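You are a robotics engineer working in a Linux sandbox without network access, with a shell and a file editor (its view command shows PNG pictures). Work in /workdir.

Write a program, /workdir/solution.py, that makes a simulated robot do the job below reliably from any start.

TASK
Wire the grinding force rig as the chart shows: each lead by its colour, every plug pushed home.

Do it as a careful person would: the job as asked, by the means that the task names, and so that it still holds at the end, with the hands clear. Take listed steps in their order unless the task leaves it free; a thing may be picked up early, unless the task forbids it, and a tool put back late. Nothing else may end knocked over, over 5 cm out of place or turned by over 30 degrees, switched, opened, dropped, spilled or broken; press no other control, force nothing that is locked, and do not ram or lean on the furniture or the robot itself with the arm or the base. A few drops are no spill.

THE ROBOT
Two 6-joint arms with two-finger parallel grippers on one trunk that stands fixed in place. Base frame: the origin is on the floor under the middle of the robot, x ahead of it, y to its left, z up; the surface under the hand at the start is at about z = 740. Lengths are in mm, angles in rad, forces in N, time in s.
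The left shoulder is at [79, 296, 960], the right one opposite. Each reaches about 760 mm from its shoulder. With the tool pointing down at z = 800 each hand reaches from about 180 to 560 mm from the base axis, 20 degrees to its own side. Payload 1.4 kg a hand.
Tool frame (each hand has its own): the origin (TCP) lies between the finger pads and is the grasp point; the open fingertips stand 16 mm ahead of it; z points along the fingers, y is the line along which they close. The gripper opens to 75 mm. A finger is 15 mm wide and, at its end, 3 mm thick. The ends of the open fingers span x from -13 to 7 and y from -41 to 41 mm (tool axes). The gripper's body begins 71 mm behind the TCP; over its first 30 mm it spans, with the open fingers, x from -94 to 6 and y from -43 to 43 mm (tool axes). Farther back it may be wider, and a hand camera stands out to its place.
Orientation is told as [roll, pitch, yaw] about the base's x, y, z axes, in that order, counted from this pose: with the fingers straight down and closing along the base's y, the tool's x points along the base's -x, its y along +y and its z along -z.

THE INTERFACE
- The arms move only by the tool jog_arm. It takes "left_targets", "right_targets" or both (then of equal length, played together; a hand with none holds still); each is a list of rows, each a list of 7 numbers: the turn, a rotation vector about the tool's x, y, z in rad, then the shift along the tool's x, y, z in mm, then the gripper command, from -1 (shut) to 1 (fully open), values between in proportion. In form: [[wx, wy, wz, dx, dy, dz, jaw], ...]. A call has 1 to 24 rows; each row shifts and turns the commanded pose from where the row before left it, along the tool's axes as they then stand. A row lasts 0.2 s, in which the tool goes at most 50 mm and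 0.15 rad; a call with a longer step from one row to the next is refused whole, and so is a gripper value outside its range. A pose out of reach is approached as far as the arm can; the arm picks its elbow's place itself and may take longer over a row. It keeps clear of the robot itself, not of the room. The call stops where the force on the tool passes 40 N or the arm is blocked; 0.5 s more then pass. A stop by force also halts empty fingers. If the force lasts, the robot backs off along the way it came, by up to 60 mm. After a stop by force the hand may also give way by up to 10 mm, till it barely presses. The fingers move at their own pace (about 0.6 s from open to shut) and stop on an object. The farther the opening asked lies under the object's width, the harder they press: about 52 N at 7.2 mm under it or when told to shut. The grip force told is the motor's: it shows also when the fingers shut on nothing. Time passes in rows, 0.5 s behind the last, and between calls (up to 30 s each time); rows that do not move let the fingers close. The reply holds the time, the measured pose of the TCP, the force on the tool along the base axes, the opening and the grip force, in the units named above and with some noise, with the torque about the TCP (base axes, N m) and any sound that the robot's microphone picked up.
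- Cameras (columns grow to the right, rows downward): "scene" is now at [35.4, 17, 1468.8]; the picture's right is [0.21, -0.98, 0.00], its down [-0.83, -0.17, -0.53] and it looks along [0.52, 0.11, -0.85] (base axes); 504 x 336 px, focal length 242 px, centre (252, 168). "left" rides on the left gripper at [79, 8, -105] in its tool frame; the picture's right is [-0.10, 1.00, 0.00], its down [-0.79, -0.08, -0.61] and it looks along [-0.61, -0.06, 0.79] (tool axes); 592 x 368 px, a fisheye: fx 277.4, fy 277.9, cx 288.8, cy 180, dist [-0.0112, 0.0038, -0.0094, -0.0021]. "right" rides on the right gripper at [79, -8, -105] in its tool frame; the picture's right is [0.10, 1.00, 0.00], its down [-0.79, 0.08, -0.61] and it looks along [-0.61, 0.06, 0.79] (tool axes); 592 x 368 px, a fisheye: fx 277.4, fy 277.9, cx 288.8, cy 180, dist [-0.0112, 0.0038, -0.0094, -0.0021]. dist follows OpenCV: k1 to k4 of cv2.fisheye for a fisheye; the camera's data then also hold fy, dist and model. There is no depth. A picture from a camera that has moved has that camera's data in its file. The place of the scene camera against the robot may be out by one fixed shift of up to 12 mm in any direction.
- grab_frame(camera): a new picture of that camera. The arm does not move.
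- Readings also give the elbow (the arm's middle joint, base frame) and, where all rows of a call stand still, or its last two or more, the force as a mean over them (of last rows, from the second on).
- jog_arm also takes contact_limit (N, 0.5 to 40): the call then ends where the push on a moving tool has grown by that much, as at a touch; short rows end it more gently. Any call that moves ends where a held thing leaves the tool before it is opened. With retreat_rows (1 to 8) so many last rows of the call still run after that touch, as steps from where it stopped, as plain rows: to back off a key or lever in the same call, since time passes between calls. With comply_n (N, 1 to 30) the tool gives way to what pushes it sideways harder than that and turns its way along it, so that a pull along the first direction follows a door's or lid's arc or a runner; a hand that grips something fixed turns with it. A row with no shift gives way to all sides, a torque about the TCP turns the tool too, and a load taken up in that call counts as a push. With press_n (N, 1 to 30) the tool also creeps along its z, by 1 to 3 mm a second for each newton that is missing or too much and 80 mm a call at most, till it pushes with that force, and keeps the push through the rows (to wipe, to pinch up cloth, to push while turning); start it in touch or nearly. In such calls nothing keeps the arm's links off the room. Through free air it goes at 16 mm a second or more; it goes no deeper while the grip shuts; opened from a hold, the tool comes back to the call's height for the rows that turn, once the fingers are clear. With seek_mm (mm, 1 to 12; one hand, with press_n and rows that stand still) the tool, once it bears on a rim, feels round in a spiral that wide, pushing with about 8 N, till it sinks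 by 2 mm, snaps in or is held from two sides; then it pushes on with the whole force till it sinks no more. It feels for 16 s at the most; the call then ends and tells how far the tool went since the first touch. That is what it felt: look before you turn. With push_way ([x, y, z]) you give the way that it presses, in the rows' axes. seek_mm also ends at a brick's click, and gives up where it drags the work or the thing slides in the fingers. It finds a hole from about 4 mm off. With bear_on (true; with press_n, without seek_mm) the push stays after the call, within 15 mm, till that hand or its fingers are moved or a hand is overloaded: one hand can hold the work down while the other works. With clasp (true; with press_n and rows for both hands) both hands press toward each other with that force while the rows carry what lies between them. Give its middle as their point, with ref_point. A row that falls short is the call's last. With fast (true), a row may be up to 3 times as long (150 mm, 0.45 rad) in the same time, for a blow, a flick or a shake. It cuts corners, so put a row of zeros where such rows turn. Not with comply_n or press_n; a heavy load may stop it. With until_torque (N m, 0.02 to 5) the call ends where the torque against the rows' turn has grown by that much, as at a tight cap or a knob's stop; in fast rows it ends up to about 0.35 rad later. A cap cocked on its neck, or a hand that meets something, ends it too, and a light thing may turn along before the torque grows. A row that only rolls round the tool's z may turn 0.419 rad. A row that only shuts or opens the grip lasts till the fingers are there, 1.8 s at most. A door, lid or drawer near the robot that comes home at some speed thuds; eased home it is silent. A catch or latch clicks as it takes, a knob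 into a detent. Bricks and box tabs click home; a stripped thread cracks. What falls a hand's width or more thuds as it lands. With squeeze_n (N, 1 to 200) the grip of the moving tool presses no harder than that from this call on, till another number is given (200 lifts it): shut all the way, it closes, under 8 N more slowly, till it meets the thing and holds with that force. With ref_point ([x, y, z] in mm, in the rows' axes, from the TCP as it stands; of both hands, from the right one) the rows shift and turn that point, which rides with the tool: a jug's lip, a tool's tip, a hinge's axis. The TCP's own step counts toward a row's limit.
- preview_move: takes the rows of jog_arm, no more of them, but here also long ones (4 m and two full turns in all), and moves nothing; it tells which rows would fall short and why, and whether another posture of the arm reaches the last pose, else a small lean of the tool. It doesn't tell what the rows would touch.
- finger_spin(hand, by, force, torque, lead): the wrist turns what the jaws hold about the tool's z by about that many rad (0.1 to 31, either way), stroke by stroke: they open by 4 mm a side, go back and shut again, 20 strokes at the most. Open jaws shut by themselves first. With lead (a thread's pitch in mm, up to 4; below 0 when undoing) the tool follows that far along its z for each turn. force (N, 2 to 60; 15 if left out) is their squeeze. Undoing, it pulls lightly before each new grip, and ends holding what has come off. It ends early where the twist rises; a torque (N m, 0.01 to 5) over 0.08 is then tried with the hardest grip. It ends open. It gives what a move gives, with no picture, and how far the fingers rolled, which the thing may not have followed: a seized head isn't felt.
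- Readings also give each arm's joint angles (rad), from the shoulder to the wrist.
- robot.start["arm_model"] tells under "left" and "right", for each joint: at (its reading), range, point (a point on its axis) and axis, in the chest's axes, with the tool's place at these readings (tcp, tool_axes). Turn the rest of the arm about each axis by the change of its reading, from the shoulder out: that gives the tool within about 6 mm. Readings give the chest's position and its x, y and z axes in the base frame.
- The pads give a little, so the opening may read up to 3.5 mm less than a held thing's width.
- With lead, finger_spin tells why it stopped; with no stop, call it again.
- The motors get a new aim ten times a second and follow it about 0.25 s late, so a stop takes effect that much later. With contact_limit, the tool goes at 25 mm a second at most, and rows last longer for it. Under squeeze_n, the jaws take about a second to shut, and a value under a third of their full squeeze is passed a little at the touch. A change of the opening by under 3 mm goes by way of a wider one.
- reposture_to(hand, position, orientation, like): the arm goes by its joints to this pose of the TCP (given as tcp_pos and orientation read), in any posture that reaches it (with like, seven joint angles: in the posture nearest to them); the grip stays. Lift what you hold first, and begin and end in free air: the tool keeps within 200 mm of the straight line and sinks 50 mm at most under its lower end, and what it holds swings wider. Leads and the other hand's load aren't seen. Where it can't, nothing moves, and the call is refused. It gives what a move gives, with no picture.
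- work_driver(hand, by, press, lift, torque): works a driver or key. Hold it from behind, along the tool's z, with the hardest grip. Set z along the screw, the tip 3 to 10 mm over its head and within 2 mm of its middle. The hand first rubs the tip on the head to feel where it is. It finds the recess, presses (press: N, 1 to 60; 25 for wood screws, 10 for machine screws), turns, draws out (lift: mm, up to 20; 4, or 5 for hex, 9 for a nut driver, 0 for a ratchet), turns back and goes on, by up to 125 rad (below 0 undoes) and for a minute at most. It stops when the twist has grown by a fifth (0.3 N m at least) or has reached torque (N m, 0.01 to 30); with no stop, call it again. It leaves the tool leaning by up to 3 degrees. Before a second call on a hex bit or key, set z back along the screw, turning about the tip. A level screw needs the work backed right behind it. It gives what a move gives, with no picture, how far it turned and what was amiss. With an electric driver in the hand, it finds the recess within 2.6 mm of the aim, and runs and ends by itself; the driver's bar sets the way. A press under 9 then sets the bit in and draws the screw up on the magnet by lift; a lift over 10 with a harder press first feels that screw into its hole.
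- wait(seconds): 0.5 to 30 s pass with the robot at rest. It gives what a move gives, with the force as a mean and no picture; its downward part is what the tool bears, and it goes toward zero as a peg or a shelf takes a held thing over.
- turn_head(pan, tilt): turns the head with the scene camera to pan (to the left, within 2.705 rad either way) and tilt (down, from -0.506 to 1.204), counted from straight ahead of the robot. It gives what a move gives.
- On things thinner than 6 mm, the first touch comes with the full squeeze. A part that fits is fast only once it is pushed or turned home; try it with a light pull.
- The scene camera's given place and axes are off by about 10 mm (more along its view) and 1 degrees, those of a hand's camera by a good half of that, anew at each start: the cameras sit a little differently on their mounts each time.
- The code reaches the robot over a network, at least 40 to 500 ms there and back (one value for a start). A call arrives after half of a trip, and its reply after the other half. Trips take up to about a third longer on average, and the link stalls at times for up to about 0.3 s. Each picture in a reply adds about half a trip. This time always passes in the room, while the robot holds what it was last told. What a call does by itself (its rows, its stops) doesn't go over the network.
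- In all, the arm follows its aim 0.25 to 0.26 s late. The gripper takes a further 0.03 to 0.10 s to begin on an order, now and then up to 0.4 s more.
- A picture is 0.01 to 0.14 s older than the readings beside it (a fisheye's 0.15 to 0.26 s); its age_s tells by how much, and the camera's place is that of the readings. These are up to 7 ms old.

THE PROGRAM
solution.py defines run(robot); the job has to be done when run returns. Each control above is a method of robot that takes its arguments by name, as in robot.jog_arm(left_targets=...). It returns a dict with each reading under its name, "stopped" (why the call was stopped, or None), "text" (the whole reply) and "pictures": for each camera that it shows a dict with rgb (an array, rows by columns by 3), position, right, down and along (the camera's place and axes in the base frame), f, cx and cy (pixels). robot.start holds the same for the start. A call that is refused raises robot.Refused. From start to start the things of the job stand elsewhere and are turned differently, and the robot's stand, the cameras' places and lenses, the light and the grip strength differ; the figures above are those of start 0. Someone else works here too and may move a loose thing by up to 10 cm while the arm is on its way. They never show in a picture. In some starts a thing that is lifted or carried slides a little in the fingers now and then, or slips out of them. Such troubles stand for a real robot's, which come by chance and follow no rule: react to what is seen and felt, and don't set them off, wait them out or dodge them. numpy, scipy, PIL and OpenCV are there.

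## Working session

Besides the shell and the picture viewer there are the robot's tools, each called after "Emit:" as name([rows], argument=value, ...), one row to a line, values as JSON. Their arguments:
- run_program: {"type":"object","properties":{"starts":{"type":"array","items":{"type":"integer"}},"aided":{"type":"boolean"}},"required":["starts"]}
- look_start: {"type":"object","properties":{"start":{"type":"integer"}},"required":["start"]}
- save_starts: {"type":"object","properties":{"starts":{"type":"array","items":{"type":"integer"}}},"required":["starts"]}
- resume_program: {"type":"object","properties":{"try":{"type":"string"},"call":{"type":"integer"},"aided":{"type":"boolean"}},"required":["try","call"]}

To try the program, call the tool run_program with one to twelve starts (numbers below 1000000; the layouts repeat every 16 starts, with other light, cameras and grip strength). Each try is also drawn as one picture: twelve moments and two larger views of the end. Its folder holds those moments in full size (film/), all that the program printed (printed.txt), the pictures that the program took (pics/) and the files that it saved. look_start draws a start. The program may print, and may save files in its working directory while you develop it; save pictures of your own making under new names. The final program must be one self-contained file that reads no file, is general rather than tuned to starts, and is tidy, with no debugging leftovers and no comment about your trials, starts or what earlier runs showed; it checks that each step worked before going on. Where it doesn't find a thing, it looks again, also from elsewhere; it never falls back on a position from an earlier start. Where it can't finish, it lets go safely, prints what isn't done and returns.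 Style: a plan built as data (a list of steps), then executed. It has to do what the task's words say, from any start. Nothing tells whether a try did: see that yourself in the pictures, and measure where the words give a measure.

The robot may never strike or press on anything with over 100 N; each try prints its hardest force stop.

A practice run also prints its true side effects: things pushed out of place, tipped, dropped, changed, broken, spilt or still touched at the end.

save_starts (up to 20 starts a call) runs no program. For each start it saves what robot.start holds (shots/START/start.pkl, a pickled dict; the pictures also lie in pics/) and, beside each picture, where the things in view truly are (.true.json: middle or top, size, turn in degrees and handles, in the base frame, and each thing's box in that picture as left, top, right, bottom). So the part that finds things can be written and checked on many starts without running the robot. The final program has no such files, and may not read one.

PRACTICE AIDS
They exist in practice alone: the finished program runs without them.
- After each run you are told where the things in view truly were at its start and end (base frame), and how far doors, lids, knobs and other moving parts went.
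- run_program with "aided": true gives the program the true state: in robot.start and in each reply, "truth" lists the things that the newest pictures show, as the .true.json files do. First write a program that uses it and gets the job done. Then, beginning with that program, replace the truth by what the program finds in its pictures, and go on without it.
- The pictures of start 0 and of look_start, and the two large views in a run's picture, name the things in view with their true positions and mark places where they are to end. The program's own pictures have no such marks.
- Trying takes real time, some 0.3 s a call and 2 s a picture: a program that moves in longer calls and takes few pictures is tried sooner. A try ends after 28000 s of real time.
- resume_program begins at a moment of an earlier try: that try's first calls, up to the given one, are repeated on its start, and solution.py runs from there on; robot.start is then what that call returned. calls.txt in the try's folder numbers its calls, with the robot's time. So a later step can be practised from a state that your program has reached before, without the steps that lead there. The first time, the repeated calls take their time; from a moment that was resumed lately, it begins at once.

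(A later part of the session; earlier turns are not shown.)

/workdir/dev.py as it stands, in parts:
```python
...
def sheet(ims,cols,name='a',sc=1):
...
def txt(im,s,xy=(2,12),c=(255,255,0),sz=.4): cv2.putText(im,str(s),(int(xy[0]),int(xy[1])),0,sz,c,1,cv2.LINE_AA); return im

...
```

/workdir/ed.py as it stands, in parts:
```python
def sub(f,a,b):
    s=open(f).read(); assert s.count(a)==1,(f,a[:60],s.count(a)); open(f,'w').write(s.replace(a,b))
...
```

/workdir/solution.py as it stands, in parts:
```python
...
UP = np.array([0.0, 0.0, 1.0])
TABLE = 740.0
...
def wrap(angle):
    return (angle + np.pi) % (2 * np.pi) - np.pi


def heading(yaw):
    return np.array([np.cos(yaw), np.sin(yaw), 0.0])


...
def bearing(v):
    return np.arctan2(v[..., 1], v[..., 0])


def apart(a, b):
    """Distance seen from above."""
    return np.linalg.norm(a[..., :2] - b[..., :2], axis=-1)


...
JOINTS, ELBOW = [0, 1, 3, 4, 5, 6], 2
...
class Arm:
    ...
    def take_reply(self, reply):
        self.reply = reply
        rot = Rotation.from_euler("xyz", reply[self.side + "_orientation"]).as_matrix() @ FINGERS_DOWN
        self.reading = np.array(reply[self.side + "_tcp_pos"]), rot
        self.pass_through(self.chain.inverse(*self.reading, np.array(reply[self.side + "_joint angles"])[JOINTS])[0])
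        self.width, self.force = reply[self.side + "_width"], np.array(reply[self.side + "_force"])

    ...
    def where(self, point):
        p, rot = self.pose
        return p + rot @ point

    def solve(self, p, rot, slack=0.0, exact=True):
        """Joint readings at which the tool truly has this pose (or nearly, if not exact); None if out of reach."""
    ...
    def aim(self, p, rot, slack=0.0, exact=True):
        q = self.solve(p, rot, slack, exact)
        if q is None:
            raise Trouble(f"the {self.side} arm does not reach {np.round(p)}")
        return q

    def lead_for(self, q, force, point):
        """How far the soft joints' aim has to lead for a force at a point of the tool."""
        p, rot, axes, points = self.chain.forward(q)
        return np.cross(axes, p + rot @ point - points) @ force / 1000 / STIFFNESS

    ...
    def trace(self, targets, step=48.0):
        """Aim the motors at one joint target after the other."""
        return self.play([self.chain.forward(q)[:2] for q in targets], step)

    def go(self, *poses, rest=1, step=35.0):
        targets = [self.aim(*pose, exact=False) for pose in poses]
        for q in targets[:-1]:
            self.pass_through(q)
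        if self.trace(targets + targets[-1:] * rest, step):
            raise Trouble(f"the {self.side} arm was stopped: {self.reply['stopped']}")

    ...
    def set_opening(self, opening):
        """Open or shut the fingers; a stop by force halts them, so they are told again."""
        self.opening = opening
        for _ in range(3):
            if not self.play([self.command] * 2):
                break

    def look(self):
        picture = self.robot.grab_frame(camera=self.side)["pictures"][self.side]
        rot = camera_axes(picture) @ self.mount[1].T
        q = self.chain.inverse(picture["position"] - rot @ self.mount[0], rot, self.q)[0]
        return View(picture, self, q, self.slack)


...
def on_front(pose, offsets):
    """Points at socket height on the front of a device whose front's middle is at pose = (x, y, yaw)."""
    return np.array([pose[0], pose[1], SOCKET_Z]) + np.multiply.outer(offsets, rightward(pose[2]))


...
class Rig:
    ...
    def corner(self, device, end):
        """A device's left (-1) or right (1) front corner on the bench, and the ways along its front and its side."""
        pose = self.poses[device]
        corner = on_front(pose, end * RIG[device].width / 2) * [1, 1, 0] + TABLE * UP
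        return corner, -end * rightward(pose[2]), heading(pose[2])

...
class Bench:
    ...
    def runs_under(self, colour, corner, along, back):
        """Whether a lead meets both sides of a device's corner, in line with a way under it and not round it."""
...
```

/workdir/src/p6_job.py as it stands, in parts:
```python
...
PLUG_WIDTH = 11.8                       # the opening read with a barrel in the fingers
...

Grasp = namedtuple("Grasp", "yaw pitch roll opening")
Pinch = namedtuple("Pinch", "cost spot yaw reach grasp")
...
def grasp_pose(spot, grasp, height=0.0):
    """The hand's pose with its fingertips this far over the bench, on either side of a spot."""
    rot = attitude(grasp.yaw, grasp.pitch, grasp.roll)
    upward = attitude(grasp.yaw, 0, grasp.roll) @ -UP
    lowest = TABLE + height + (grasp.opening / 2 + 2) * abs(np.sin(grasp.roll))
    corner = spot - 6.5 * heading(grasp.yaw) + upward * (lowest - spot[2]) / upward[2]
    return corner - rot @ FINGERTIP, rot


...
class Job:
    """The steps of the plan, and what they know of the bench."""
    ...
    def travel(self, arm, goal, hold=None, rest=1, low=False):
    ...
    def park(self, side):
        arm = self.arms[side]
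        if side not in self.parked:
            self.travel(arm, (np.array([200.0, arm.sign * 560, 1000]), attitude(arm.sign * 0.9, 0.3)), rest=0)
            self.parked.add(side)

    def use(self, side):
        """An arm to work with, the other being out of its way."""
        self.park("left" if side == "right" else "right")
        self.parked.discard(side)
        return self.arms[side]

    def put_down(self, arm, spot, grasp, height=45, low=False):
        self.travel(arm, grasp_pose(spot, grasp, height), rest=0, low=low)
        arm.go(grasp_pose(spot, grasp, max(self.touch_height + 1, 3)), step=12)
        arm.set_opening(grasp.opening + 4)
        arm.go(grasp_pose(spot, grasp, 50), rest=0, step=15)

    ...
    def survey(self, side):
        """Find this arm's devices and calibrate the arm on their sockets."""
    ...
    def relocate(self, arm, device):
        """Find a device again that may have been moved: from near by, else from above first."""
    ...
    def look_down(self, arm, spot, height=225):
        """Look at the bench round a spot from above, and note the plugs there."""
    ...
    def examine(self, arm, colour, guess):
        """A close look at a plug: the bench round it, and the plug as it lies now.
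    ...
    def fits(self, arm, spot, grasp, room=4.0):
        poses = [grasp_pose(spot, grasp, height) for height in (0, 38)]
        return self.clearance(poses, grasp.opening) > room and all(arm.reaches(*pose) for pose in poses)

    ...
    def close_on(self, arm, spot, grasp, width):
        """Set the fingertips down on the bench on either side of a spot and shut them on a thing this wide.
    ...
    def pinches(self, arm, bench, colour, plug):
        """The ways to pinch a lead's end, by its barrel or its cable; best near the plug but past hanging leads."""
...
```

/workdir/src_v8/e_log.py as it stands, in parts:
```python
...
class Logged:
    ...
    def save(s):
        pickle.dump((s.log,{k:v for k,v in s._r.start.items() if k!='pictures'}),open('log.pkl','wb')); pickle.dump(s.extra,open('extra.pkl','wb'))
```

```bash
cd /workdir && cat old/e_lift.py old/e_push.py old/e_peel.py; for r in 046 048 049 050 051 052 054 056; do echo "== $r"; grep -v "   lag" runs/${r}_start4/trace.txt | cut -c1-170 | tail -28; done
```

```text
def _exp(robot):
    job=Job(robot); job.survey('left'); arm=job.arms['left']; rig=job.rig; dev='force plate'; end=-1
    first=rig.poses[dev].copy(); c0=rig.corner(dev,end)
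    job.look_down(arm,c0[0]+6*UP)
    for hop in range(3):
        pose=rig.poses[dev]; A=0.12
        spot,pivot=on_front(pose,np.array([42*end,-85*end]))+55*heading(pose[2])+47*UP
        def swung(angle,h): return pivot+turn(end*angle*UP)@(spot-pivot)+h*UP
        arm.chain.limits[ELBOW,0]=0.45
        for roll,pitch in product(np.arange(0,0.3,0.025),(0.45,0.65)):
            grasp=Grasp(pose[2]+end*np.pi/2,pitch,-end*roll,36,TABLE+80)
            if arm.solve(*grasp_pose(swung(A,0),grasp._replace(yaw=grasp.yaw+end*A/2),10)) is not None: break
        print(grasp)
        arm.opening=grasp.opening
        job.travel(arm,grasp_pose(spot,grasp,45))
        job.close_on(arm,spot,grasp,20); print('width',arm.width); arm.look()
        p0,rot0=arm.pose; tip=rot0.T@(spot-p0); 
        def at(angle,h,force):
            rot=turn(end*angle/2*UP)@rot0
            q=arm.aim(swung(angle,h)-rot@tip,rot,arm.slack,exact=False)
            return q+arm.lead_for(q,force,tip)
        def tell(*a):
            arm.look()
            d=arm.where(tip)-spot
            print('  ',*a,'back',round(d@heading(pose[2]),1),'right',round(d@rightward(pose[2]),1),'up',round(d[2],1),arm.force,arm.width,stop,len(robot.log)-1,[(t['centre'],t['yaw'],t['tilt']) for t in robot.log[-1][1] if t['name']=='force plate'])
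        for f in np.arange(8,19,1.5):
            stop=arm.trace([at(0,8,f*UP)]*2); tell(f)
            if stop or (arm.where(tip)-spot)[2]>7: break
        for a,b in ((A/2,2),(A,4),(A,6),(A,8)):
            if stop: break
            stop=arm.trace([at(a,8,f*UP+b*heading(pose[2]))]*2); tell(a,b)
            if (arm.where(tip)-spot)@heading(pose[2])>127*A-2: break
        if not stop:
            arm.trace([at(A,8*k,k*f*UP+k*b*heading(pose[2])) for k in (0.8,0.6,0.4,0.2,0,0)]); tell('down')
        arm.set_opening(40)
        p,rot=arm.pose
        arm.go((p+40*UP-15*heading(pose[2]),rot),step=15)
        arm.chain.limits[ELBOW,0]=0.74
        job.relocate(arm,dev)
        c=rig.corner(dev,-1)[0]-c0[0]
        u=job.look_down(arm,rig.corner(dev,-1)[0]+6*UP).runs_under('red',*rig.corner(dev,-1))
        print('DONE',u,'pose',rig.poses[dev]-first,'corner',c@c0[1],c@c0[2],'pic',len(robot.log)-1)
        if c@c0[2]>42: break
def run(robot):
    robot=Logged(robot); import sys; robot.out=sys.stdout;  sys.stdout=open('trace.txt','w',buffering=1)
    try: _exp(robot)
    except Exception: traceback.print_exc()
    robot.save(); sys.stdout=robot.out
def _exp(robot):
    job=Job(robot); job.survey('left'); arm=job.arms['left']; rig=job.rig; dev='force plate'
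    first=rig.poses[dev].copy()
    c0=rig.corner(dev,-1)
    job.look_down(arm,c0[0]+6*UP)
    for step in range(4):
        corner,along,back=rig.corner(dev,-1)
        way=unit(back+0.25*along)
        spot=corner+16*along+42*UP
        rot=attitude(bearing(way)-0.4,1.25)@turn(-1.57*UP); tip=np.array([4,0,16.])
        arm.opening=0.0
        job.travel(arm,(spot-25*way-rot@tip+60*UP,rot))
        arm.go((spot-25*way-rot@tip,rot))
        arm.creep(tip,spot,way,(15,8,2,-2))
        p0=arm.where(tip); up=0; force=4; gone=0
        for _ in range(30):
            q=arm.aim(spot+(3+gone)*way-rot@tip,rot,arm.slack,exact=False)
            stop=arm.trace([q+arm.lead_for(q,force*(way+up*UP),tip)]*2)
            d=arm.where(tip)-p0
            print('  ',force,round(d@back,1),round(d@along,1),round(d[2],1),arm.force,turn_between(rot,arm.pose[1]),'lag',round(np.linalg.norm(arm.command[0]-arm.reading[0])),round(np.linalg.norm(turn_between(arm.command[1],arm.reading[1])),2),stop)
            last,gone=gone,max(gone,d@way-5)
            if d@back>27 or stop or d[2]>20 or force>31: break
            if gone<last+2: force+=4 if force<16 else 1.5
        if not stop:
            arm.trace([q+arm.lead_for(q,f*(way+up*UP),tip) for f in np.linspace(force,0,8)])
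        arm.go((arm.pose[0]-25*way,rot),(arm.pose[0]-45*way+90*UP,rot))
        job.relocate(arm,dev)
        c=rig.corner(dev,-1)[0]-c0[0]
        print('pose',rig.poses[dev]-first,'corner',c@c0[1],c@c0[2], 'centre', rig.poses[dev][:2]+55*heading(rig.poses[dev][2])[:2]-first[:2]-55*heading(first[2])[:2])
        under=job.look_down(arm,rig.corner(dev,-1)[0]+6*UP).runs_under('red',*rig.corner(dev,-1)); print('pic',len(robot.log)-1,under)
        if not under or c@c0[2]>55: break
def run(robot):
    robot=Logged(robot); import sys; robot.out=sys.stdout;  sys.stdout=open('trace.txt','w',buffering=1)
    try: _exp(robot)
    except Exception: traceback.print_exc()
    robot.save(); sys.stdout=robot.out
def _exp(robot):
    job=Job(robot); job.survey('left'); arm=job.arms['left']; rig=job.rig; dev='force plate'
    first=rig.poses[dev].copy(); corner,along,back=c0=rig.corner(dev,-1)
    job.look_down(arm,c0[0]+6*UP)
    bench,plug=job.examine(arm,'red',max(job.loose['red'],key=lambda p:p.centre[1]))
    grasp=Grasp(plug.yaw,0,-0.45,26)
    arm.opening=grasp.opening
    job.travel(arm,grasp_pose(plug.centre,grasp,45))
    job.close_on(arm,plug.centre,grasp,PLUG_WIDTH); print(arm.width)
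    exit=corner+35*back
    out=unit(-0.6*back-0.8*along)
    poses=[grasp_pose(plug.centre,grasp,12),grasp_pose(exit+62*out-10*along+6*UP,grasp,35),grasp_pose(exit+40*out+6*UP,grasp._replace(roll=-0.3),55)]
    print([job.clearance([p],12) for p in poses])
    arm.go(*poses,step=12); arm.look()
    p0,rot=arm.pose; way=unit(UP+0.35*out); force=3; gone=0
    for _ in range(40):
        q=arm.aim(p0+(gone+3)*way,rot,arm.slack,exact=False)
        stop=arm.trace([q+arm.lead_for(q,force*way,np.zeros(3))]*2)
        d=arm.pose[0]-p0
        last,gone=gone,max(gone,d@way)
        if force>=7: arm.look()
        print('  ',force,round(d@way,1),d-(d@way)*way,arm.force,arm.width,stop,len(robot.log)-1,[(t['centre'],t['yaw'],t['tilt']) for t in robot.log[-1][1] if t['name']=='force plate'])
        if gone>130 or stop or force>26: break
        if gone<last+2: force+=2
    if not stop: arm.trace([q+arm.lead_for(q,f*way,np.zeros(3)) for f in np.linspace(force,0,8)])
    arm.look()
    job.put_down(arm,exit+(60+gone*0.7)*out+6*UP,grasp,25,low=True)
    job.relocate(arm,dev)
    c=rig.corner(dev,-1)[0]-c0[0]
    job.look_down(arm,rig.corner(dev,-1)[0]+6*UP)
    print('DONE','pose',rig.poses[dev]-first,'corner',c@c0[1],c@c0[2],'pic',len(robot.log)-1)
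def run(robot):
    robot=Logged(robot); import sys; robot.out=sys.stdout;  sys.stdout=open('trace.txt','w',buffering=1)
    try: _exp(robot)
    except Exception: traceback.print_exc()
    robot.save(); sys.stdout=robot.out
== 046
   4 1.0 0.9 0.3 [-9.5 -2.2  2. ] [-0.03  0.02 -0.03] lag 30 0.11 None
   8 1.8 0.7 1.2 [-12.1  -2.6   1.5] [-0.03  0.01 -0.03] lag 46 0.17 None
   12 2.5 0.7 1.5 [-17.3  -3.9   1.9] [-0.03  0.01 -0.03] lag 63 0.23 None
   16 3.5 -0.0 2.0 [-19.4  -5.6   0.5] [-0.03  0.01 -0.02] lag 80 0.3 None
   17.5 3.9 -0.4 2.2 [-21.5  -5.3   2.2] [-0.03  0.01 -0.02] lag 86 0.32 None
   19.0 4.0 -0.4 2.6 [-22.5  -6.9   1.8] [-0.03  0.01 -0.02] lag 92 0.34 None
   20.5 4.3 -0.4 2.7 [-24.3  -7.    2.8] [-0.03  0.01 -0.02] lag 99 0.37 None
   22.0 32.2 -16.3 3.4 [-13.2  -5.3  -3.3] [0.04 0.01 0.1 ] lag 83 0.28 None
   relocate force plate
   moved [ 4.67 25.04 -0.15]
pose [ 4.67 25.04 -0.15] corner -17.548719543906017 30.364757664487133 centre [ 8.65 17.68]
pic 12 True
   4 0.5 0.6 0.3 [-11.   -0.8   1.8] [-0.04  0.02 -0.03] lag 27 0.1 None
   8 1.3 0.9 1.1 [-16.3  -2.3   2.5] [-0.04  0.02 -0.03] lag 42 0.16 None
   12 1.8 1.0 1.5 [-17.8  -2.7   2.7] [-0.04  0.02 -0.02] lag 56 0.22 None
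   16 2.4 1.1 1.8 [-22.1  -1.8   2.9] [-0.04  0.01 -0.02] lag 71 0.27 None
   17.5 2.7 1.1 2.2 [-23.   -4.2   2.6] [-0.04  0.01 -0.02] lag 77 0.29 None
   19.0 3.0 1.0 2.5 [-23.9  -3.8   1.9] [-0.03  0.01 -0.02] lag 82 0.31 None
   20.5 3.2 0.9 2.6 [-26.1  -3.1   3.5] [-0.03  0.01 -0.02] lag 88 0.33 None
   22.0 3.5 0.9 2.9 [-26.5  -3.7   3.2] [-0.03  0.01 -0.02] lag 93 0.35 None
   23.5 3.7 1.1 3.0 [-27.9  -4.1   1.8] [-0.03  0.01 -0.02] lag 99 0.38 None
   25.0 4.0 1.1 3.1 [-30.2  -5.5   2.9] [-0.03  0.01 -0.02] lag 105 0.4 None
   26.5 10.3 -2.3 3.0 [-24.9  -4.7   1.4] [-0.01  0.01  0.01] lag 105 0.39 None
   26.5 34.1 -13.9 2.3 [-19.1  -3.9   0.5] [0.05 0.01 0.1 ] lag 91 0.32 None
   relocate force plate
   moved [ 5.47 20.86 -0.19]
pose [10.14 45.9  -0.34] corner -28.237372415891297 61.751761106746486 centre [17.43 28.75]
pic 16 True
== 048
Plug(centre=array([563.19, 535.08, 746.  ]), yaw=np.float64(1.3758038245855237), score=np.float32(0.7395662), covered=np.False_)
   down 0 0 -0.2 -2 [-3.2 -1.4  1.4] [ 2.64 -1.6  -6.02] 1.0
   down 0 0 -0.5 -2 [0.7 3.7 4.2] [-1.91 -4.61 -9.29] 1.0
12.6
66.25462879569079 1.3379765743509735 3.573671274154643
clear [26, 30, 37, 49, 57, 56, 46, 33, 19]
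   2 1.9 [-0.4   0.88 -3.12] [ 1.2  1.3 -1.3] 12.2 None
   4 6.5 [-0.32  0.69 -5.55] [ 4.9  2.9 -2.2] 12.2 None
   4 9.9 [-0.43  0.92 -5.07] [ 2.6  2.  -1.2] 12.2 None
   4 10.7 [-0.68  1.48 -5.22] [ 5.1  2.3 -0.9] 12.2 None
   6 16.5 [-0.09  0.2  -5.88] [ 6.6  2.6 -1.8] 12.2 None
   6 20.0 [-0.36  0.77 -5.06] [ 6.   3.3 -1.2] 12.2 None
   6 21.4 [-0.27  0.59 -4.28] [ 7.4  3.9 -2.1] 12.2 None
   8 27.3 [-0.03  0.06 -6.72] [ 9.   2.4 -2.2] 12.2 None
   8 31.8 [ 0.08 -0.16 -6.15] [ 7.8  2.4 -2. ] 12.2 None
   8 34.4 [ 0.34 -0.75 -5.32] [ 7.1  2.8 -1.9] 12.2 None
   8 35.4 [-0.07  0.15 -4.79] [ 8.5  3.4 -1.6] 12.2 None
   10 38.7 [ 0.33 -0.72 -5.3 ] [10.1  3.4 -2.6] 12.2 None
   10 39.3 [-0.19  0.4  -4.96] [11.1  3.6 -3.8] 12.2 None
   12 41.6 [ 0.03 -0.07 -5.17] [12.8  3.2 -3.4] 12.2 None
   12 43.7 [-0.14  0.3  -5.23] [12.6  3.9 -3.9] 12.6 None
   12 44.8 [-0.17  0.37 -5.27] [13.9  4.2 -4.9] 12.6 None
   14 49.6 [ 0.35 -0.76 -6.42] [13.6  3.7 -4.4] 12.6 None
   14 57.2 [ 0.89 -1.93 -6.3 ] [13.2  3.8 -3.3] 12.6 None
   relocate force plate
   moved [-0.48 -4.16  0.05]
pose [-0.48 -4.16  0.05] corner 3.3127143383497955 -6.790356368092172
pic 21 False
== 049
   6 19.4 [-0.23  0.5  -5.89] [ 5.   2.  -1.1] 12.2 None
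   6 20.8 [-0.23  0.5  -5.11] [ 7.3  2.4 -2.4] 12.2 None
   8 26.3 [ 0.07 -0.16 -6.12] [ 7.2  2.5 -2.1] 12.2 None
   8 30.2 [-0.06  0.14 -6.15] [ 7.9  3.1 -1.6] 12.2 None
   8 32.2 [-0.12  0.26 -5.35] [ 9.   3.9 -2.1] 12.2 None
        pic 11 [([607.0, 388.0, 790.0], -56.0)]
   10 38.0 [ 0.46 -1.01 -6.02] [10.4  4.2 -3. ] 12.2 None
        pic 12 [([607.0, 388.0, 790.0], -55.0)]
   10 40.1 [ 0.11 -0.25 -4.85] [11.   3.8 -3.6] 12.2 None
        pic 13 [([607.0, 388.0, 790.0], -56.0)]
   10 40.5 [ 0.4  -0.87 -5.36] [11.5  4.2 -4.7] 12.2 None
        pic 14 [([607.0, 388.0, 790.0], -56.0)]
   12 42.7 [ 0.43 -0.94 -5.61] [12.3  4.7 -3.6] 12.2 None
        pic 15 [([607.0, 388.0, 790.0], -56.0)]
   12 43.8 [ 0.63 -1.37 -4.59] [13.9  4.  -4. ] 12.2 None
        pic 16 [([607.0, 388.0, 790.0], -56.0)]
   14 48.0 [ 0.47 -1.03 -6.44] [12.4  4.6 -2.8] 12.2 None
        pic 17 [([607.0, 388.0, 790.0], -55.0)]
   14 52.9 [ 0.45 -0.99 -5.67] [12.2  4.7 -0.1] 11.9 None
        pic 18 [([606.0, 387.0, 790.0], -55.0)]
   14 67.6 [ 4.25 -9.34  3.11] [6.6 4.7 4.2] 11.9 None
        pic 19 [([606.0, 387.0, 790.0], -55.0)]
      ! 63 stopped in row 2 (left hand): the held thing left the tool; the commanded pose is now the measured one
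   14 110.8 [  6.33 -13.91  -5.04] [-2.3 -1.3  0.4] 0.0 stopped in row 2 (left hand): the held thing left the tool; the commanded pose is now the measured one
   relocate force plate
   moved [-0.36 -1.07  0.03]
pose [-0.36 -1.07  0.03] corner 0.7344322238615573 -3.32996647786214
pic 24 False
== 050
left 8 14 [0.33 0.38 0.41 0.47] {'force plate': array([560.12, 355.89,   0.58]), 'amplifier': array([526.46, 121.86,  -0.01])}
Plug(centre=array([563.43, 534.58, 746.  ]), yaw=np.float64(1.38013026997276), score=np.float32(0.73645127), covered=np.False_)
   down 0 0 -0.0 -2 [-4.2 -1.9  2.1] [ 2.51 -1.03 -7.57] 1.5
   down 0 0 -1.2 -4.5 [-0.8  3.6  4.9] [ -2.89  -6.2  -15.89] 1.5
12.2
clear [25, 24, 22, 22, 22, 22, 19, 17, 15]
Plug(centre=array([472.47, 446.77, 746.  ]), yaw=np.float64(2.751796224868823), score=np.float32(0.7815281), covered=np.False_)
   down 0 0 2.0 -2 [-3.5 -1.5  4.6] [ -0.58  -0.52 -12.1 ] 1.0
11.9
   6 13.8 [-0.7   1.54 -4.34] [ 5.4  2.4 -2. ] 11.9 None 10 [([607.0, 388.0, 790.0], -56.0)]
   6 19.7 [-0.31  0.67 -2.74] [ 7.3  2.3 -3.4] 11.9 None 10 [([607.0, 388.0, 790.0], -56.0)]
   6 22.5 [-0.51  1.11 -2.61] [ 8.   3.8 -1.9] 11.9 None 10 [([607.0, 388.0, 790.0], -56.0)]
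   6 24.0 [-0.21  0.46 -2.82] [ 6.7  3.2 -2.6] 11.9 None 10 [([607.0, 388.0, 790.0], -56.0)]
   8 29.1 [-0.56  1.21 -3.25] [ 8.4  3.5 -2.1] 11.9 None 10 [([607.0, 388.0, 790.0], -56.0)]
   8 31.8 [-0.22  0.48 -2.58] [ 8.6  3.7 -2.5] 11.9 None 10 [([607.0, 388.0, 790.0], -56.0)]
   8 32.2 [-0.27  0.59 -2.48] [ 8.4  3.8 -3.2] 11.9 None 10 [([607.0, 388.0, 790.0], -56.0)]
   10 36.1 [ 0.09 -0.2  -3.1 ] [10.5  3.8 -4.1] 11.9 None 11 [([607.0, 389.0, 790.0], -56.0)]
   10 36.7 [-0.    0.01 -2.61] [10.7  5.1 -3.9] 11.9 None 12 [([607.0, 389.0, 790.0], -56.0)]
   12 39.4 [ 0.32 -0.69 -3.24] [12.2  5.  -2.8] 11.9 None 13 [([607.0, 388.0, 790.0], -55.0)]
   12 42.6 [ 0.51 -1.1  -3.29] [12.4  5.8 -3.3] 11.9 None 14 [([606.0, 388.0, 790.0], -55.0)]
   12 45.0 [ 0.69 -1.5  -3.9 ] [12.4  4.5 -4.3] 11.9 None 15 [([606.0, 387.0, 790.0], -55.0)]
   12 46.4 [ 1.   -2.17 -3.19] [13.6  3.5 -3.1] 11.9 None 16 [([606.0, 387.0, 790.0], -54.0)]
      ! 71 stopped in row 2 (left hand): the arm was blocked; the commanded pose is now the measured one
   14 36.2 [ 2.85 -6.21  1.05] [ 0.3  0.1 -0.4] 11.9 stopped in row 2 (left hand): the arm was blocked; the commanded pose is now the measured one 17 [([605.0, 386.0, 790
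   relocate force plate
   moved [-0.29 -3.54  0.04]
pose [-0.29 -3.54  0.04] corner 2.8762348764014667 -5.812785841610672
pic 22 False
== 051
   down 0 0 0.9 -2 [-2.4 -1.2  4.6] [-1.29  6.19 -7.64] 1.1
11.9
   3 [510.64 409.92 771.61] 3.5 [ 6.6  3.4 -3.8] 11.9 None
   3 [509.48 409.75 771.77] 1.2 [ 7.5  3.1 -3.5] 11.9 None
   5 [506.84 409.27 770.49] 2.7 [ 9.1  3.8 -4.5] 11.9 None
   7 [502.83 409.23 768.71] 4.0 [11.3  5.1 -4.3] 11.9 None
   7 [502.75 411.73 774.35] 2.5 [10.9  4.5 -3.3] 11.9 None
   9 [500.   412.05 773.36] 2.8 [13.   7.1 -5.5] 11.9 None
   11 [495.73 411.02 771.16] 4.4 [13.1  6.7 -5.2] 11.9 None
   11 [492.41 409.8  770.92] 3.5 [14.5  8.1 -5.5] 11.5 None
   11 [488.29 407.16 770.95] 4.9 [12.1  5.  -4.8] 11.5 None
   11 [485.61 405.41 772.59] 3.2 [11.3  5.  -3.1] 11.5 None
   11 [483.57 403.75 773.2 ] 2.6 [13.5  8.3 -6. ] 11.5 None
   13 [478.66 401.01 771.62] 5.6 [12.7  5.  -4. ] 11.5 None
   relocate force plate
   moved [ -3.02 -13.08   0.09]
DONE P pose [ 1.26  8.2  -0.06] corner -6.023533258633507 10.583339655762197 pic 22
   19.0 5.0 0.2 2.5 [-20.6  -3.3   4.1] None
   20.5 5.4 0.1 2.7 [-22.4  -5.2   2.3] None
   22.0 5.7 0.1 3.0 [-23.4  -6.    2.3] None
   23.5 5.8 0.1 3.0 [-25.7  -5.6   3.1] None
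   25.0 6.2 -0.0 3.0 [-27.8  -5.6   2.8] None
   26.5 6.5 -0.0 3.3 [-28.2  -6.3   3.4] None
   28.0 6.9 -0.0 3.3 [-30.3  -7.5   2.7] None
   29.5 28.6 -11.2 3.4 [-16.   -6.6   0.1] None
   relocate force plate
   moved [ 5.81 21.92 -0.17]
DONE N pose [ 7.07 30.12 -0.23] corner -19.01401549844688 42.07584646125082 pic 26
== 052
12.6
[np.float64(29.978491848622344), np.float64(63.11582326136586), np.float64(31.573320216966838)]
   3 0.6 [4.72 5.51 0.89] [ 2.4  0.4 -4.3] 12.2 None 10 [([607.0, 388.0, 790.0], -56.0, 1)]
   5 1.0 [4.86 5.34 0.96] [ 1.  -0.3 -4.5] 12.2 None 10 [([607.0, 388.0, 790.0], -56.0, 1)]
   7 4.4 [7.25 6.04 1.66] [ 1.  -0.1 -2.9] 12.2 None 11 [([607.0, 389.0, 790.0], -56.0, 1)]
   7 9.6 [9.22 6.5  2.25] [ 1.  -0.3 -4.4] 12.2 None 12 [([607.0, 388.0, 790.0], -56.0, 1)]
   7 11.2 [8.63 6.68 2.04] [ 3.4  0.5 -5.1] 12.2 None 13 [([607.0, 388.0, 790.0], -56.0, 1)]
   9 15.2 [12.02  5.85  3.25] [ 5.2  2.1 -5.1] 12.2 None 14 [([607.0, 389.0, 790.0], -56.0, 1)]
   9 17.2 [10.33  4.55  2.85] [ 5.4  0.5 -7.5] 12.2 None 15 [([607.0, 389.0, 790.0], -56.0, 1)]
   9 18.0 [10.49  4.55  2.9 ] [ 4.8  0.4 -7.8] 12.2 None 16 [([607.0, 389.0, 790.0], -56.0, 1)]
   11 19.1 [9.45 4.78 2.53] [ 4.2  0.4 -8.6] 12.2 None 17 [([607.0, 389.0, 790.0], -56.0, 1)]
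   13 22.8 [4.42 5.03 0.85] [ 3.4  0.4 -5.2] 12.2 None 18 [([607.0, 389.0, 790.0], -55.0, 1)]
   13 33.1 [10.95  2.68  3.28] [ 2.1 -1.6 -6.6] 11.5 None 19 [([606.0, 388.0, 790.0], -55.0, 1)]
   13 38.6 [ 8.93 -0.53  3.  ] [ 3.6 -1.5 -9.6] 11.5 None 20 [([606.0, 388.0, 790.0], -55.0, 1)]
   13 40.6 [ 8.3  -2.06  2.98] [  4.7  -2.2 -10.2] 11.5 None 21 [([606.0, 388.0, 790.0], -55.0, 1)]
   13 42.3 [ 8.47 -2.64  3.1 ] [ 5.  -1.9 -9.6] 11.9 None 22 [([606.0, 388.0, 790.0], -55.0, 1)]
   15 44.7 [ 8.4  -3.96  3.24] [  5.2  -1.6 -10.7] 11.9 None 23 [([606.0, 388.0, 790.0], -55.0, 1)]
   15 46.2 [ 8.24 -4.15  3.21] [  5.5  -2.1 -11.4] 11.5 None 24 [([606.0, 388.0, 790.0], -55.0, 1)]
   17 49.9 [ 7.88 -7.24  3.46] [  7.8  -1.4 -13.6] 11.5 None 25 [([606.0, 388.0, 790.0], -55.0, 1)]
   17 51.0 [ 7.6  -8.25  3.49] [  7.2  -3.2 -13.6] 11.5 None 26 [([606.0, 388.0, 790.0], -55.0, 1)]
   19 53.1 [ 8.33 -9.56  3.89] [  9.2  -1.9 -16.2] 11.5 None 27 [([606.0, 388.0, 790.0], -55.0, 1)]
   19 53.0 [ 7.25 -9.56  3.53] [  6.4  -3.  -16.3] 11.5 None 28 [([606.0, 388.0, 790.0], -55.0, 1)]
      ! 74 heard: thud
      ! 74 stopped in row 2 (left hand): the held thing left the tool; the commanded pose is now the measured one
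   21 93.3 [25.58  8.87  7.35] [0.  0.8 0.6] 0.0 stopped in row 2 (left hand): the held thing left the tool; the commanded pose is now the measured one 29 [([606.0, 388.0
   relocate force plate
   moved [-0.25  0.17  0.03]
DONE pose [-0.25  0.17  0.03] corner -0.24857979309484038 -2.2781296996029807 pic 34
== 054
left 8 14 [0.23 0.29 0.3  0.33] {'force plate': array([559.76, 356.  ,   0.58]), 'amplifier': array([526.12, 122.14,  -0.01])}
   down 0 0 -2.0 -4.5 [-1.9 -0.3  2.1] [ 0.96 -1.38 -7.37] 0.0
   down 0 0 -2.1 -4.5 [3.4 1.9 2.1] [-13.84  -4.56 -10.01] 0.0
width 23.0
   0 force [0. 0. 0.] err [-0.74  0.01  8.04] [ 3.8  0.9 -2.1] 23.0 None 11 [([607.0, 388.0, 790.0], -56.0, 1)]
   0 force [-0.26  0.    2.82] err [-0.87  0.49  7.32] [ 0.   0.2 -7.5] 22.7 None 12 [([607.0, 388.0, 790.0], -56.0, 1)]
   0 force [-0.56  0.17  5.38] err [-0.84 -0.52  6.39] [ 0.9  0.8 -8.8] 22.7 None 13 [([607.0, 388.0, 790.0], -56.0, 1)]
   0 force [-0.86 -0.01  7.61] err [-0.98 -0.36  5.86] [ 1.5 -0.2 -9.3] 22.7 None 14 [([607.0, 388.0, 790.0], -56.0, 1)]
   0 force [-1.2  -0.14  9.67] err [-1.29 -0.84  5.07] [  0.8   0.3 -10.1] 22.7 None 15 [([607.0, 388.0, 790.0], -56.0, 1)]
   0 force [-1.65 -0.43 11.44] err [-2.    0.22  4.23] [  2.1   1.1 -10. ] 22.7 None 16 [([607.0, 388.0, 790.0], -56.0, 1)]
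   0.03 force [-2.35 -0.35 12.93] err [ 2.48  0.43 -0.28] [ -0.3  -0.9 -10.4] 21.2 None 17 [([607.0, 388.0, 790.0], -56.0, 1)]
   0.06 force [-1.48 -0.2  12.83] err [ 5.53  2.27 -0.67] [ -6.3  -1.7 -13.3] 21.2 None 18 [([607.0, 388.0, 791.0], -56.0, 1)]
      ! 52 stopped in row 3 (left hand): the held thing left the tool; the commanded pose is now the measured one
   0.09 force [ 0.45  0.59 12.59] err [-27.91  -1.79 -41.29] [1.4 0.1 0.4] 0.0 stopped in row 3 (left hand): the held thing left the tool; the commanded pose is now the m
down [25.95  0.96  3.77] [-4.  -0.8  3.3]
   relocate force plate
   moved [0.63 2.21 0.01]
True
DONE pose [0.63 2.21 0.01] corner -1.5039070544314252 1.2456324524481375 pic 23
== 056
   9.5 back 1.0 right 1.2 up 5.1 [  3.2   1.6 -10.1] 20.5 None 26 [([607.0, 388.0, 791.0], -56.0, 1)]
   11.0 back 1.1 right 1.2 up 5.6 [  3.8   0.8 -14.3] 20.5 None 27 [([607.0, 388.0, 790.0], -56.0, 1)]
   12.5 back 1.0 right 1.6 up 5.9 [  2.7   0.7 -14.7] 20.2 None 28 [([607.0, 388.0, 790.0], -56.0, 1)]
   14.0 back 0.9 right 1.9 up 6.4 [  0.5  -0.9 -16.5] 20.2 None 29 [([607.0, 388.0, 790.0], -56.0, 1)]
   15.5 back 0.9 right 2.0 up 7.2 [  1.2  -1.  -19. ] 20.2 None 30 [([607.0, 388.0, 791.0], -56.0, 1)]
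   0.06 2 back 1.9 right 1.6 up 7.3 [-10.9  -7.4 -18.6] 20.2 None 31 [([607.0, 388.0, 791.0], -56.0, 1)]
   0.12 4 back 7.7 right 0.1 up 8.0 [-10.8  -6.6 -20.7] 19.8 None 32 [([609.0, 392.0, 791.0], -58.0, 1)]
      ! 86 stopped in row 2 (left hand): the arm was blocked; the commanded pose is now the measured one
   0.12 6 back 6.3 right -1.7 up 2.4 [ 0.1 -0.6 -2.6] 19.8 stopped in row 2 (left hand): the arm was blocked; the commanded pose is now the measured one 33 [([608.0, 391.
   relocate force plate
   moved [ 1.45  4.72 -0.04]
DONE True pose [ 0.41  6.75 -0.03] corner -5.374686433283153 6.867397819195159 pic 37
Grasp(yaw=np.float64(-1.0241504639037915), pitch=0.65, roll=np.float64(0.05), opening=36, floor=820.0)
   down 0 0 0.6 -2 [ 0.  -0.6  0.5] [ -3.08  -0.38 -12.19] -0.3
   down 0 0 0.3 -2 [2.6 1.7 3. ] [ -9.78  -2.72 -13.64] -0.3
width 21.2
   8.0 back 0.7 right 0.7 up 4.6 [  1.7  -0.3 -10.5] 21.2 None 39 [([608.0, 391.0, 790.0], -58.0, 1)]
   9.5 back 0.5 right 2.4 up 5.0 [  4.4   1.8 -11.2] 21.2 None 40 [([608.0, 391.0, 790.0], -58.0, 1)]
   11.0 back 0.5 right 1.7 up 5.4 [  0.4  -1.1 -15. ] 21.2 None 41 [([608.0, 391.0, 791.0], -58.0, 1)]
   12.5 back 0.8 right 1.7 up 5.6 [ -1.4  -1.4 -14.4] 21.2 None 42 [([608.0, 391.0, 791.0], -58.0, 1)]
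   14.0 back 1.1 right 1.8 up 6.8 [  5.9   2.7 -15.1] 21.2 None 43 [([608.0, 391.0, 791.0], -58.0, 1)]
   15.5 back 1.2 right 1.8 up 8.1 [  7.3   3.5 -17.6] 21.2 None 44 [([608.0, 391.0, 791.0], -58.0, 1)]
   0.06 2 back 1.7 right 1.1 up 7.8 [ -5.5  -3.7 -19.3] 20.5 None 45 [([608.0, 391.0, 791.0], -58.0, 1)]
      ! 125 stopped in row 2 (left hand): the arm was blocked; the commanded pose is now the measured one
   0.12 4 back 1.2 right -0.9 up 2.4 [ 3.3  1.8 -0.1] 20.2 stopped in row 2 (left hand): the arm was blocked; the commanded pose is now the measured one 46 [([608.0, 392.
   relocate force plate
   moved [-0.87 -0.29 -0.  ]
DONE True pose [-0.45  6.46 -0.04] corner -5.602359755858169 6.164318890883208 pic 50
```

```bash
cd /workdir && grep -v "   lag" runs/056_start4/trace.txt | cut -c1-190 | head -24; ls runs/056_start4/pics | grep png | tr '\n' ' '; python3 - <<'E'
from dev import *
fs=sorted(glob.glob('runs/056_start4/pics/*left.png'))
ims=[txt(np.ascontiguousarray(cv2.imread(f)[::-1,::-1,::-1]),os.path.basename(f)) for f in [fs[i] for i in (3,4,5,9,10,16)]]
sheet(ims,2,'a')
E
```

```text
left 8 14 [0.29 0.32 0.35 0.38] {'force plate': array([559.82, 355.99,   0.58]), 'amplifier': array([526.54, 122.07,  -0.01])}
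Grasp(yaw=np.float64(-0.9909528197171624), pitch=0.65, roll=np.float64(0.0), opening=36, floor=820.0)
   down 0 0 0.0 -2 [-0.3 -0.1  1. ] [-2.11 -1.48 -9.51] 0.4
width 20.2
   8.0 back 0.0 right 2.7 up 4.0 [-1.  -2.  -9.2] 20.2 None 10 [([606.0, 388.0, 790.0], -56.0, 1)]
   9.5 back 0.4 right 1.6 up 4.9 [ -0.5  -1.  -12.2] 20.2 None 11 [([607.0, 388.0, 790.0], -56.0, 1)]
   11.0 back 0.6 right 2.4 up 5.1 [  4.9   2.  -11.3] 20.2 None 12 [([607.0, 388.0, 790.0], -56.0, 1)]
   12.5 back 0.5 right 2.2 up 5.6 [ -1.5  -0.7 -14.8] 20.2 None 13 [([607.0, 388.0, 790.0], -56.0, 1)]
   14.0 back 0.5 right 2.8 up 6.1 [ -0.9  -0.9 -16.7] 20.2 None 14 [([607.0, 388.0, 791.0], -56.0, 1)]
   15.5 back 0.7 right 2.4 up 6.6 [  0.1  -2.  -16.9] 20.2 None 15 [([607.0, 388.0, 791.0], -56.0, 1)]
   17.0 back 0.4 right 3.4 up 7.4 [  1.6  -1.  -17.5] 20.2 None 16 [([607.0, 388.0, 791.0], -56.0, 1)]
   0.06 2 back 2.7 right 1.6 up 7.5 [ -8.   -3.7 -19.9] 19.8 None 17 [([607.0, 389.0, 791.0], -56.0, 1)]
   0.12 4 back 4.0 right 1.3 up 8.2 [-14.4  -8.4 -20.8] 20.2 None 18 [([607.0, 389.0, 791.0], -56.0, 1)]
      ! 48 stopped in row 2 (left hand): the arm was blocked; the commanded pose is now the measured one
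   0.12 6 back 3.5 right -0.3 up 2.4 [-2.7 -2.2 -4.3] 20.2 stopped in row 2 (left hand): the arm was blocked; the commanded pose is now the measured one 19 [([607.0, 389.0, 790.0], -56.0, 1)
   relocate force plate
   moved [-1.04  2.03  0.01]
DONE True pose [-1.04  2.03  0.01] corner -2.2633734269433963 -0.6910375552719679 pic 23
Grasp(yaw=np.float64(-0.9799551166690558), pitch=0.65, roll=np.float64(0.0), opening=36, floor=820.0)
   down 0 0 0.5 -2 [0.2 0.5 1.2] [ -3.79  -0.73 -13.23] 1.1
width 20.5
   8.0 back 1.0 right 1.2 up 4.6 [ 5.4  1.4 -8.7] 20.5 None 25 [([607.0, 388.0, 791.0], -56.0, 1)]
   9.5 back 1.0 right 1.2 up 5.1 [  3.2   1.6 -10.1] 20.5 None 26 [([607.0, 388.0, 791.0], -56.0, 1)]
   11.0 back 1.1 right 1.2 up 5.6 [  3.8   0.8 -14.3] 20.5 None 27 [([607.0, 388.0, 790.0], -56.0, 1)]
000_left.png 000_right.png 000_scene.png 004_left.png 006_left.png 009_left.png 011_left.png 014_left.png 016_left.png 019_left.png 021_left.png 024_left.png 035_left.png 038_left.png 040_left.png 042_left.png 044_left.png 046_left.png 049_left.png 051_left.png 053_left.png 055_left.png 057_left.png 063_left.png 065_left.png 067_left.png 070_left.png 081_left.png 084_left.png 086_left.png 088_left.png 090_left.png 092_left.png 095_left.png 097_left.png 099_left.png 101_left.png 107_left.png 109_left.png 111_left.png 114_left.png 129_left.png 131_left.png 133_left.png 135_left.png 137_left.png 140_left.png 142_left.png 144_left.png 146_left.png 151_left.png 153_left.png 156_left.png 158_left.png 
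```

View /workdir/v/a.png

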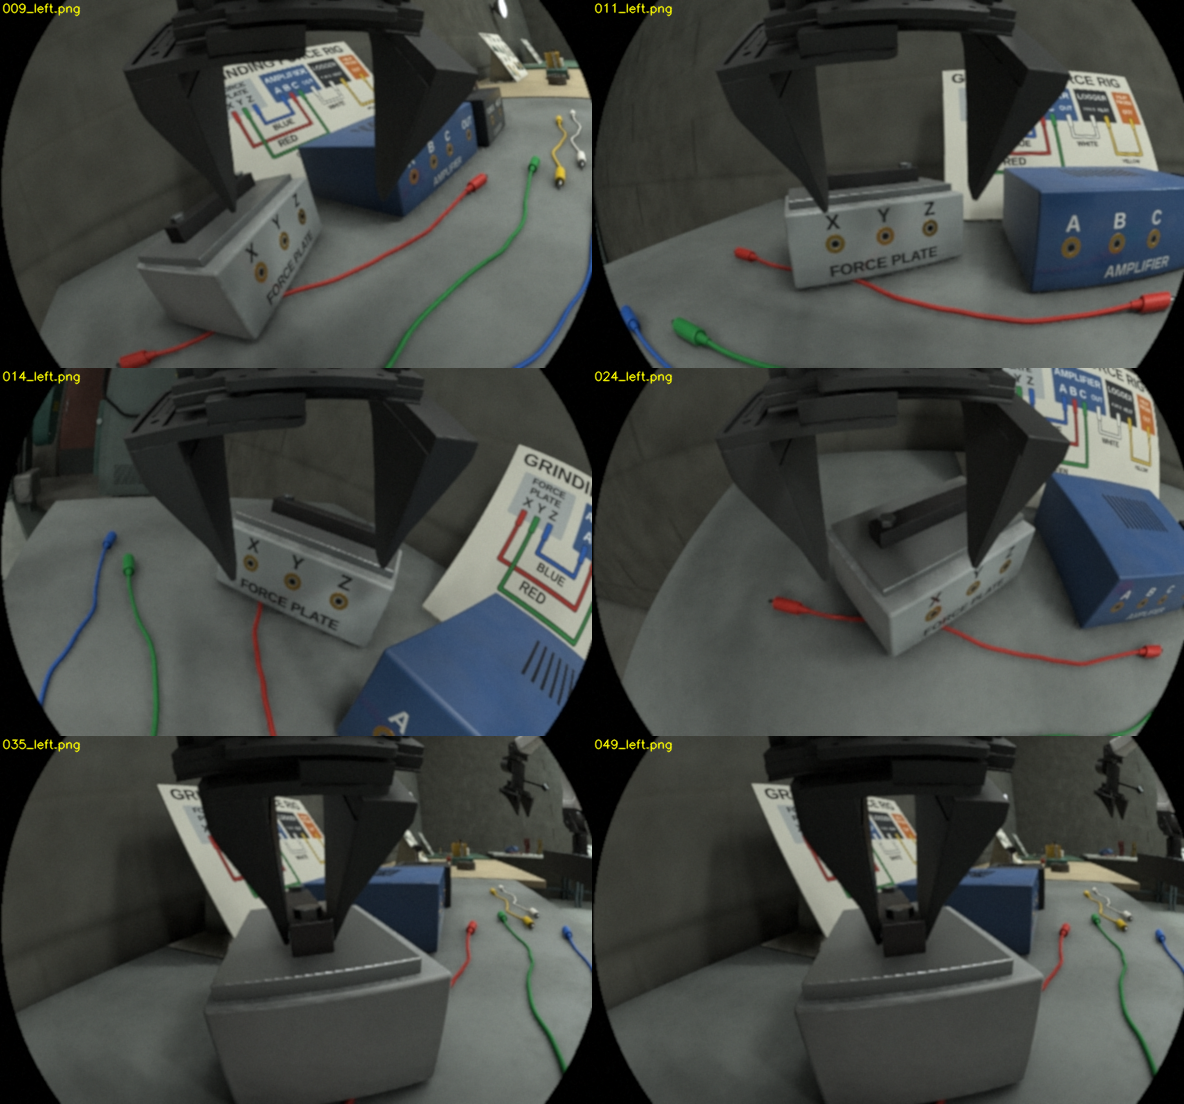

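```bash
cd /workdir && python3 - <<'E'
from ed import *
sub('src/p6_job.py','''Grasp = namedtuple("Grasp", "yaw pitch roll opening")''','''Grasp = namedtuple("Grasp", "yaw pitch roll opening floor", defaults=[TABLE])''')
sub('src/p6_job.py','''    lowest = TABLE + height +''','''    lowest = grasp.floor + height +''')
E
cat > src/e_two.py <<'E'
def _exp(robot):
    job=Job(robot); job.survey('left'); rig=job.rig; dev='force plate'; end=-1; colour='red'
    left=job.arms['left']
    first=rig.poses[dev].copy(); corner,along,back=c0=rig.corner(dev,end)
    job.survey('right'); right=job.use('right')
    job.look_down(right,np.array([430.,100,746]))
    bench,plug=job.examine(right,colour,min(job.loose[colour],key=lambda p:p.centre[1]))
    P=sorted(job.pinches(right,bench,colour,plug),key=lambda p:p.cost); print(plug,*P[:4],sep='\n')
    if not P:
        right.chain.limits[ELBOW,0]=0.45
        P=sorted(job.pinches(right,bench,colour,plug),key=lambda p:p.cost); print(plug,*P[:4],sep='\n')
    pinch=P[0]
    pivot=corner+40*along+6*UP; L=apart(pinch.spot,pivot)
    for a in np.arange(0,1.2,0.05):
        way=-np.cos(a)*back+np.sin(a)*along
        spin=wrap(bearing(way)-pinch.yaw); laid=pinch.grasp._replace(yaw=pinch.grasp.yaw+spin,roll=0)
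        if (pivot+(L+90)*way)[0]>270 and job.fits(right,pivot+(L-15)*way,laid) and job.fits(right,pivot+(L+90)*way,laid): break
    print('way',a,way,L,pivot+(L-15)*way,pivot+(L+90)*way,laid)
    right.opening=pinch.grasp.opening
    job.travel(right,grasp_pose(pinch.spot,pinch.grasp,45),rest=0)
    job.close_on(right,pinch.spot,pinch.grasp,5 if pinch.reach else PLUG_WIDTH); print('width',right.width)
    right.go(grasp_pose(pinch.spot,pinch.grasp,30),rest=0,step=12)
    job.travel(right,grasp_pose(pivot+(L-15)*way,laid,30),low=True); right.look()
    print('call',robot.n)
    arm=left; job.parked.discard('left')
    pose=rig.poses[dev]
    spot=on_front(pose,42*end)+55*heading(pose[2])+47*UP
    arm.chain.limits[ELBOW,0]=0.45
    for roll,pitch in product(np.arange(0,0.3,0.025),(0.45,0.65)):
        grasp=Grasp(pose[2]+end*np.pi/2,pitch,-end*roll,36,TABLE+80)
        if arm.solve(*grasp_pose(spot,grasp,10)) is not None: break
    print(grasp,arm.solve(*grasp_pose(spot,grasp,10)))
    arm.opening=grasp.opening
    job.travel(arm,grasp_pose(spot,grasp,45))
    job.close_on(arm,spot,grasp,20); print('width',arm.width); arm.look()
    p0,rot0=arm.pose; tip=rot0.T@(spot-p0)
    def at(h,force):
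        q=arm.aim(spot+h*UP-rot0@tip,rot0,arm.slack,exact=False)
        return q+arm.lead_for(q,force*UP,tip)
    def plate(): return [(t['centre'],t['yaw'],t['tilt']) for t in robot.log[-1][1] or [] if t['name'] in('force plate',)]+[t['centre'] for t in robot.log[-1][1] or [] if t['name']=='red plug']
    for f in (5,8,11,14):
        stop=arm.trace([at(6,f)]*2); arm.look()
        print('  lift',f,arm.where(tip)-spot,arm.force,arm.width,stop,plate())
    r0=right.pose[0]; rot=right.pose[1]; gone=0; force=2
    for _ in range(30):
        q=right.aim(r0+(gone+6)*way,rot,right.slack,exact=False)
        stop=right.trace([q+right.lead_for(q,force*way,np.zeros(3))]*2)
        d=right.pose[0]-r0
        last,gone=gone,max(gone,d@way)
        left.take_reply(right.reply); left.look()
        print('  pull',force,round(d@way,1),d-(d@way)*way,right.force,right.width,stop,'|',left.where(tip)-spot,left.force,left.width,len(robot.log)-1,plate())
        if gone>105 or stop or force>11: break
        if gone<last+2: force+=2
        if force==8 and f<17:
            f=17; print(arm.trace([at(8,f)]*2))
    if not stop: right.trace([q+right.lead_for(q,k*way,np.zeros(3)) for k in np.linspace(force,0,4)])
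    arm.trace([at(6*k,f*k) for k in (0.8,0.6,0.4,0.2,0,0)])
    arm.set_opening(40)
    p,rot=arm.pose
    arm.go((p+40*UP-15*heading(pose[2]),rot),step=15)
    arm.chain.limits[ELBOW,0]=0.74
    job.park('left')
    job.put_down(right,pivot+(L-15)*way,laid,30,low=True)
    arm=job.use('left')
    job.relocate(arm,dev)
    c=rig.corner(dev,-1)[0]-c0[0]
    u=job.look_down(arm,rig.corner(dev,-1)[0]+6*UP).runs_under('red',*rig.corner(dev,-1))
    print('DONE',u,'pose',rig.poses[dev]-first,'corner',c@c0[1],c@c0[2],'pic',len(robot.log)-1)
def run(robot):
    robot=Logged(robot); import sys; robot.out=sys.stdout;  sys.stdout=open('trace.txt','w',buffering=1)
    try: _exp(robot)
    except Exception: traceback.print_exc()
    robot.save(); sys.stdout=robot.out
E
cp solution.py solution_v8.py; ./mk.sh two
```

```text
(no output)
```

Emit:
run_program(starts=[4], aided=true)

```text
start 4: the program ran to its end; ended at 139 s after 112 calls; force stops 0; side effects: none; picture: runs/065_start4/film.png
truly, at the start (base frame, mm): red lead middle [523.0, 335.0, 742.0]; red plug middle [565.0, 536.0, 746.0], turned -11.0 degrees; red plug middle [481.0, 135.0, 746.0], turned -12.0 degrees; green lead middle [419.0, 265.0, 742.0]; green plug middle [420.0, 469.0, 746.0], turned 0.0 degrees; green plug middle [418.0, 60.0, 746.0], turned 0.0 degrees; blue lead middle [354.0, 337.0, 742.0]; blue plug middle [392.0, 538.0, 746.0], turned -11.0 degrees; blue plug middle [315.0, 136.0, 746.0], turned -11.0 degrees; white lead middle [350.0, -122.0, 742.0]; white plug middle [343.0, 22.0, 746.0], turned 3.0 degrees; white plug middle [358.0, -267.0, 746.0], turned 3.0 degrees; yellow lead middle [385.0, -54.0, 742.0]; yellow plug middle [375.0, 90.0, 746.0],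 turned 4.0 degrees; yellow plug middle [394.0, -199.0, 746.0], turned 4.0 degrees; logger middle [576.0, -83.0, 782.0], turned -87.0 degrees
truly, at the end (base frame, mm): red lead middle [485.0, 358.0, 744.0]; red plug middle [564.0, 532.0, 746.0], turned -11.0 degrees; red plug middle [372.0, 196.0, 746.0], turned -27.0 degrees; green lead middle [419.0, 265.0, 742.0]; green plug middle [420.0, 469.0, 746.0], turned 0.0 degrees; green plug middle [418.0, 60.0, 746.0], turned 0.0 degrees; blue lead middle [354.0, 337.0, 742.0]; blue plug middle [392.0, 538.0, 746.0], turned -11.0 degrees; blue plug middle [315.0, 136.0, 746.0], turned -11.0 degrees; white lead middle [350.0, -122.0, 742.0]; white plug middle [343.0, 22.0, 746.0], turned 3.0 degrees; white plug middle [358.0, -267.0, 746.0], turned 3.0 degrees; yellow lead middle [385.0, -54.0, 742.0]; yellow plug middle [375.0, 90.0, 746.0], turned 4.0 degrees; yellow plug middle [394.0, -199.0, 746.0], turned 4.0 degrees; force plate middle [606.0, 387.0, 790.0], turned -55.0 degrees
```

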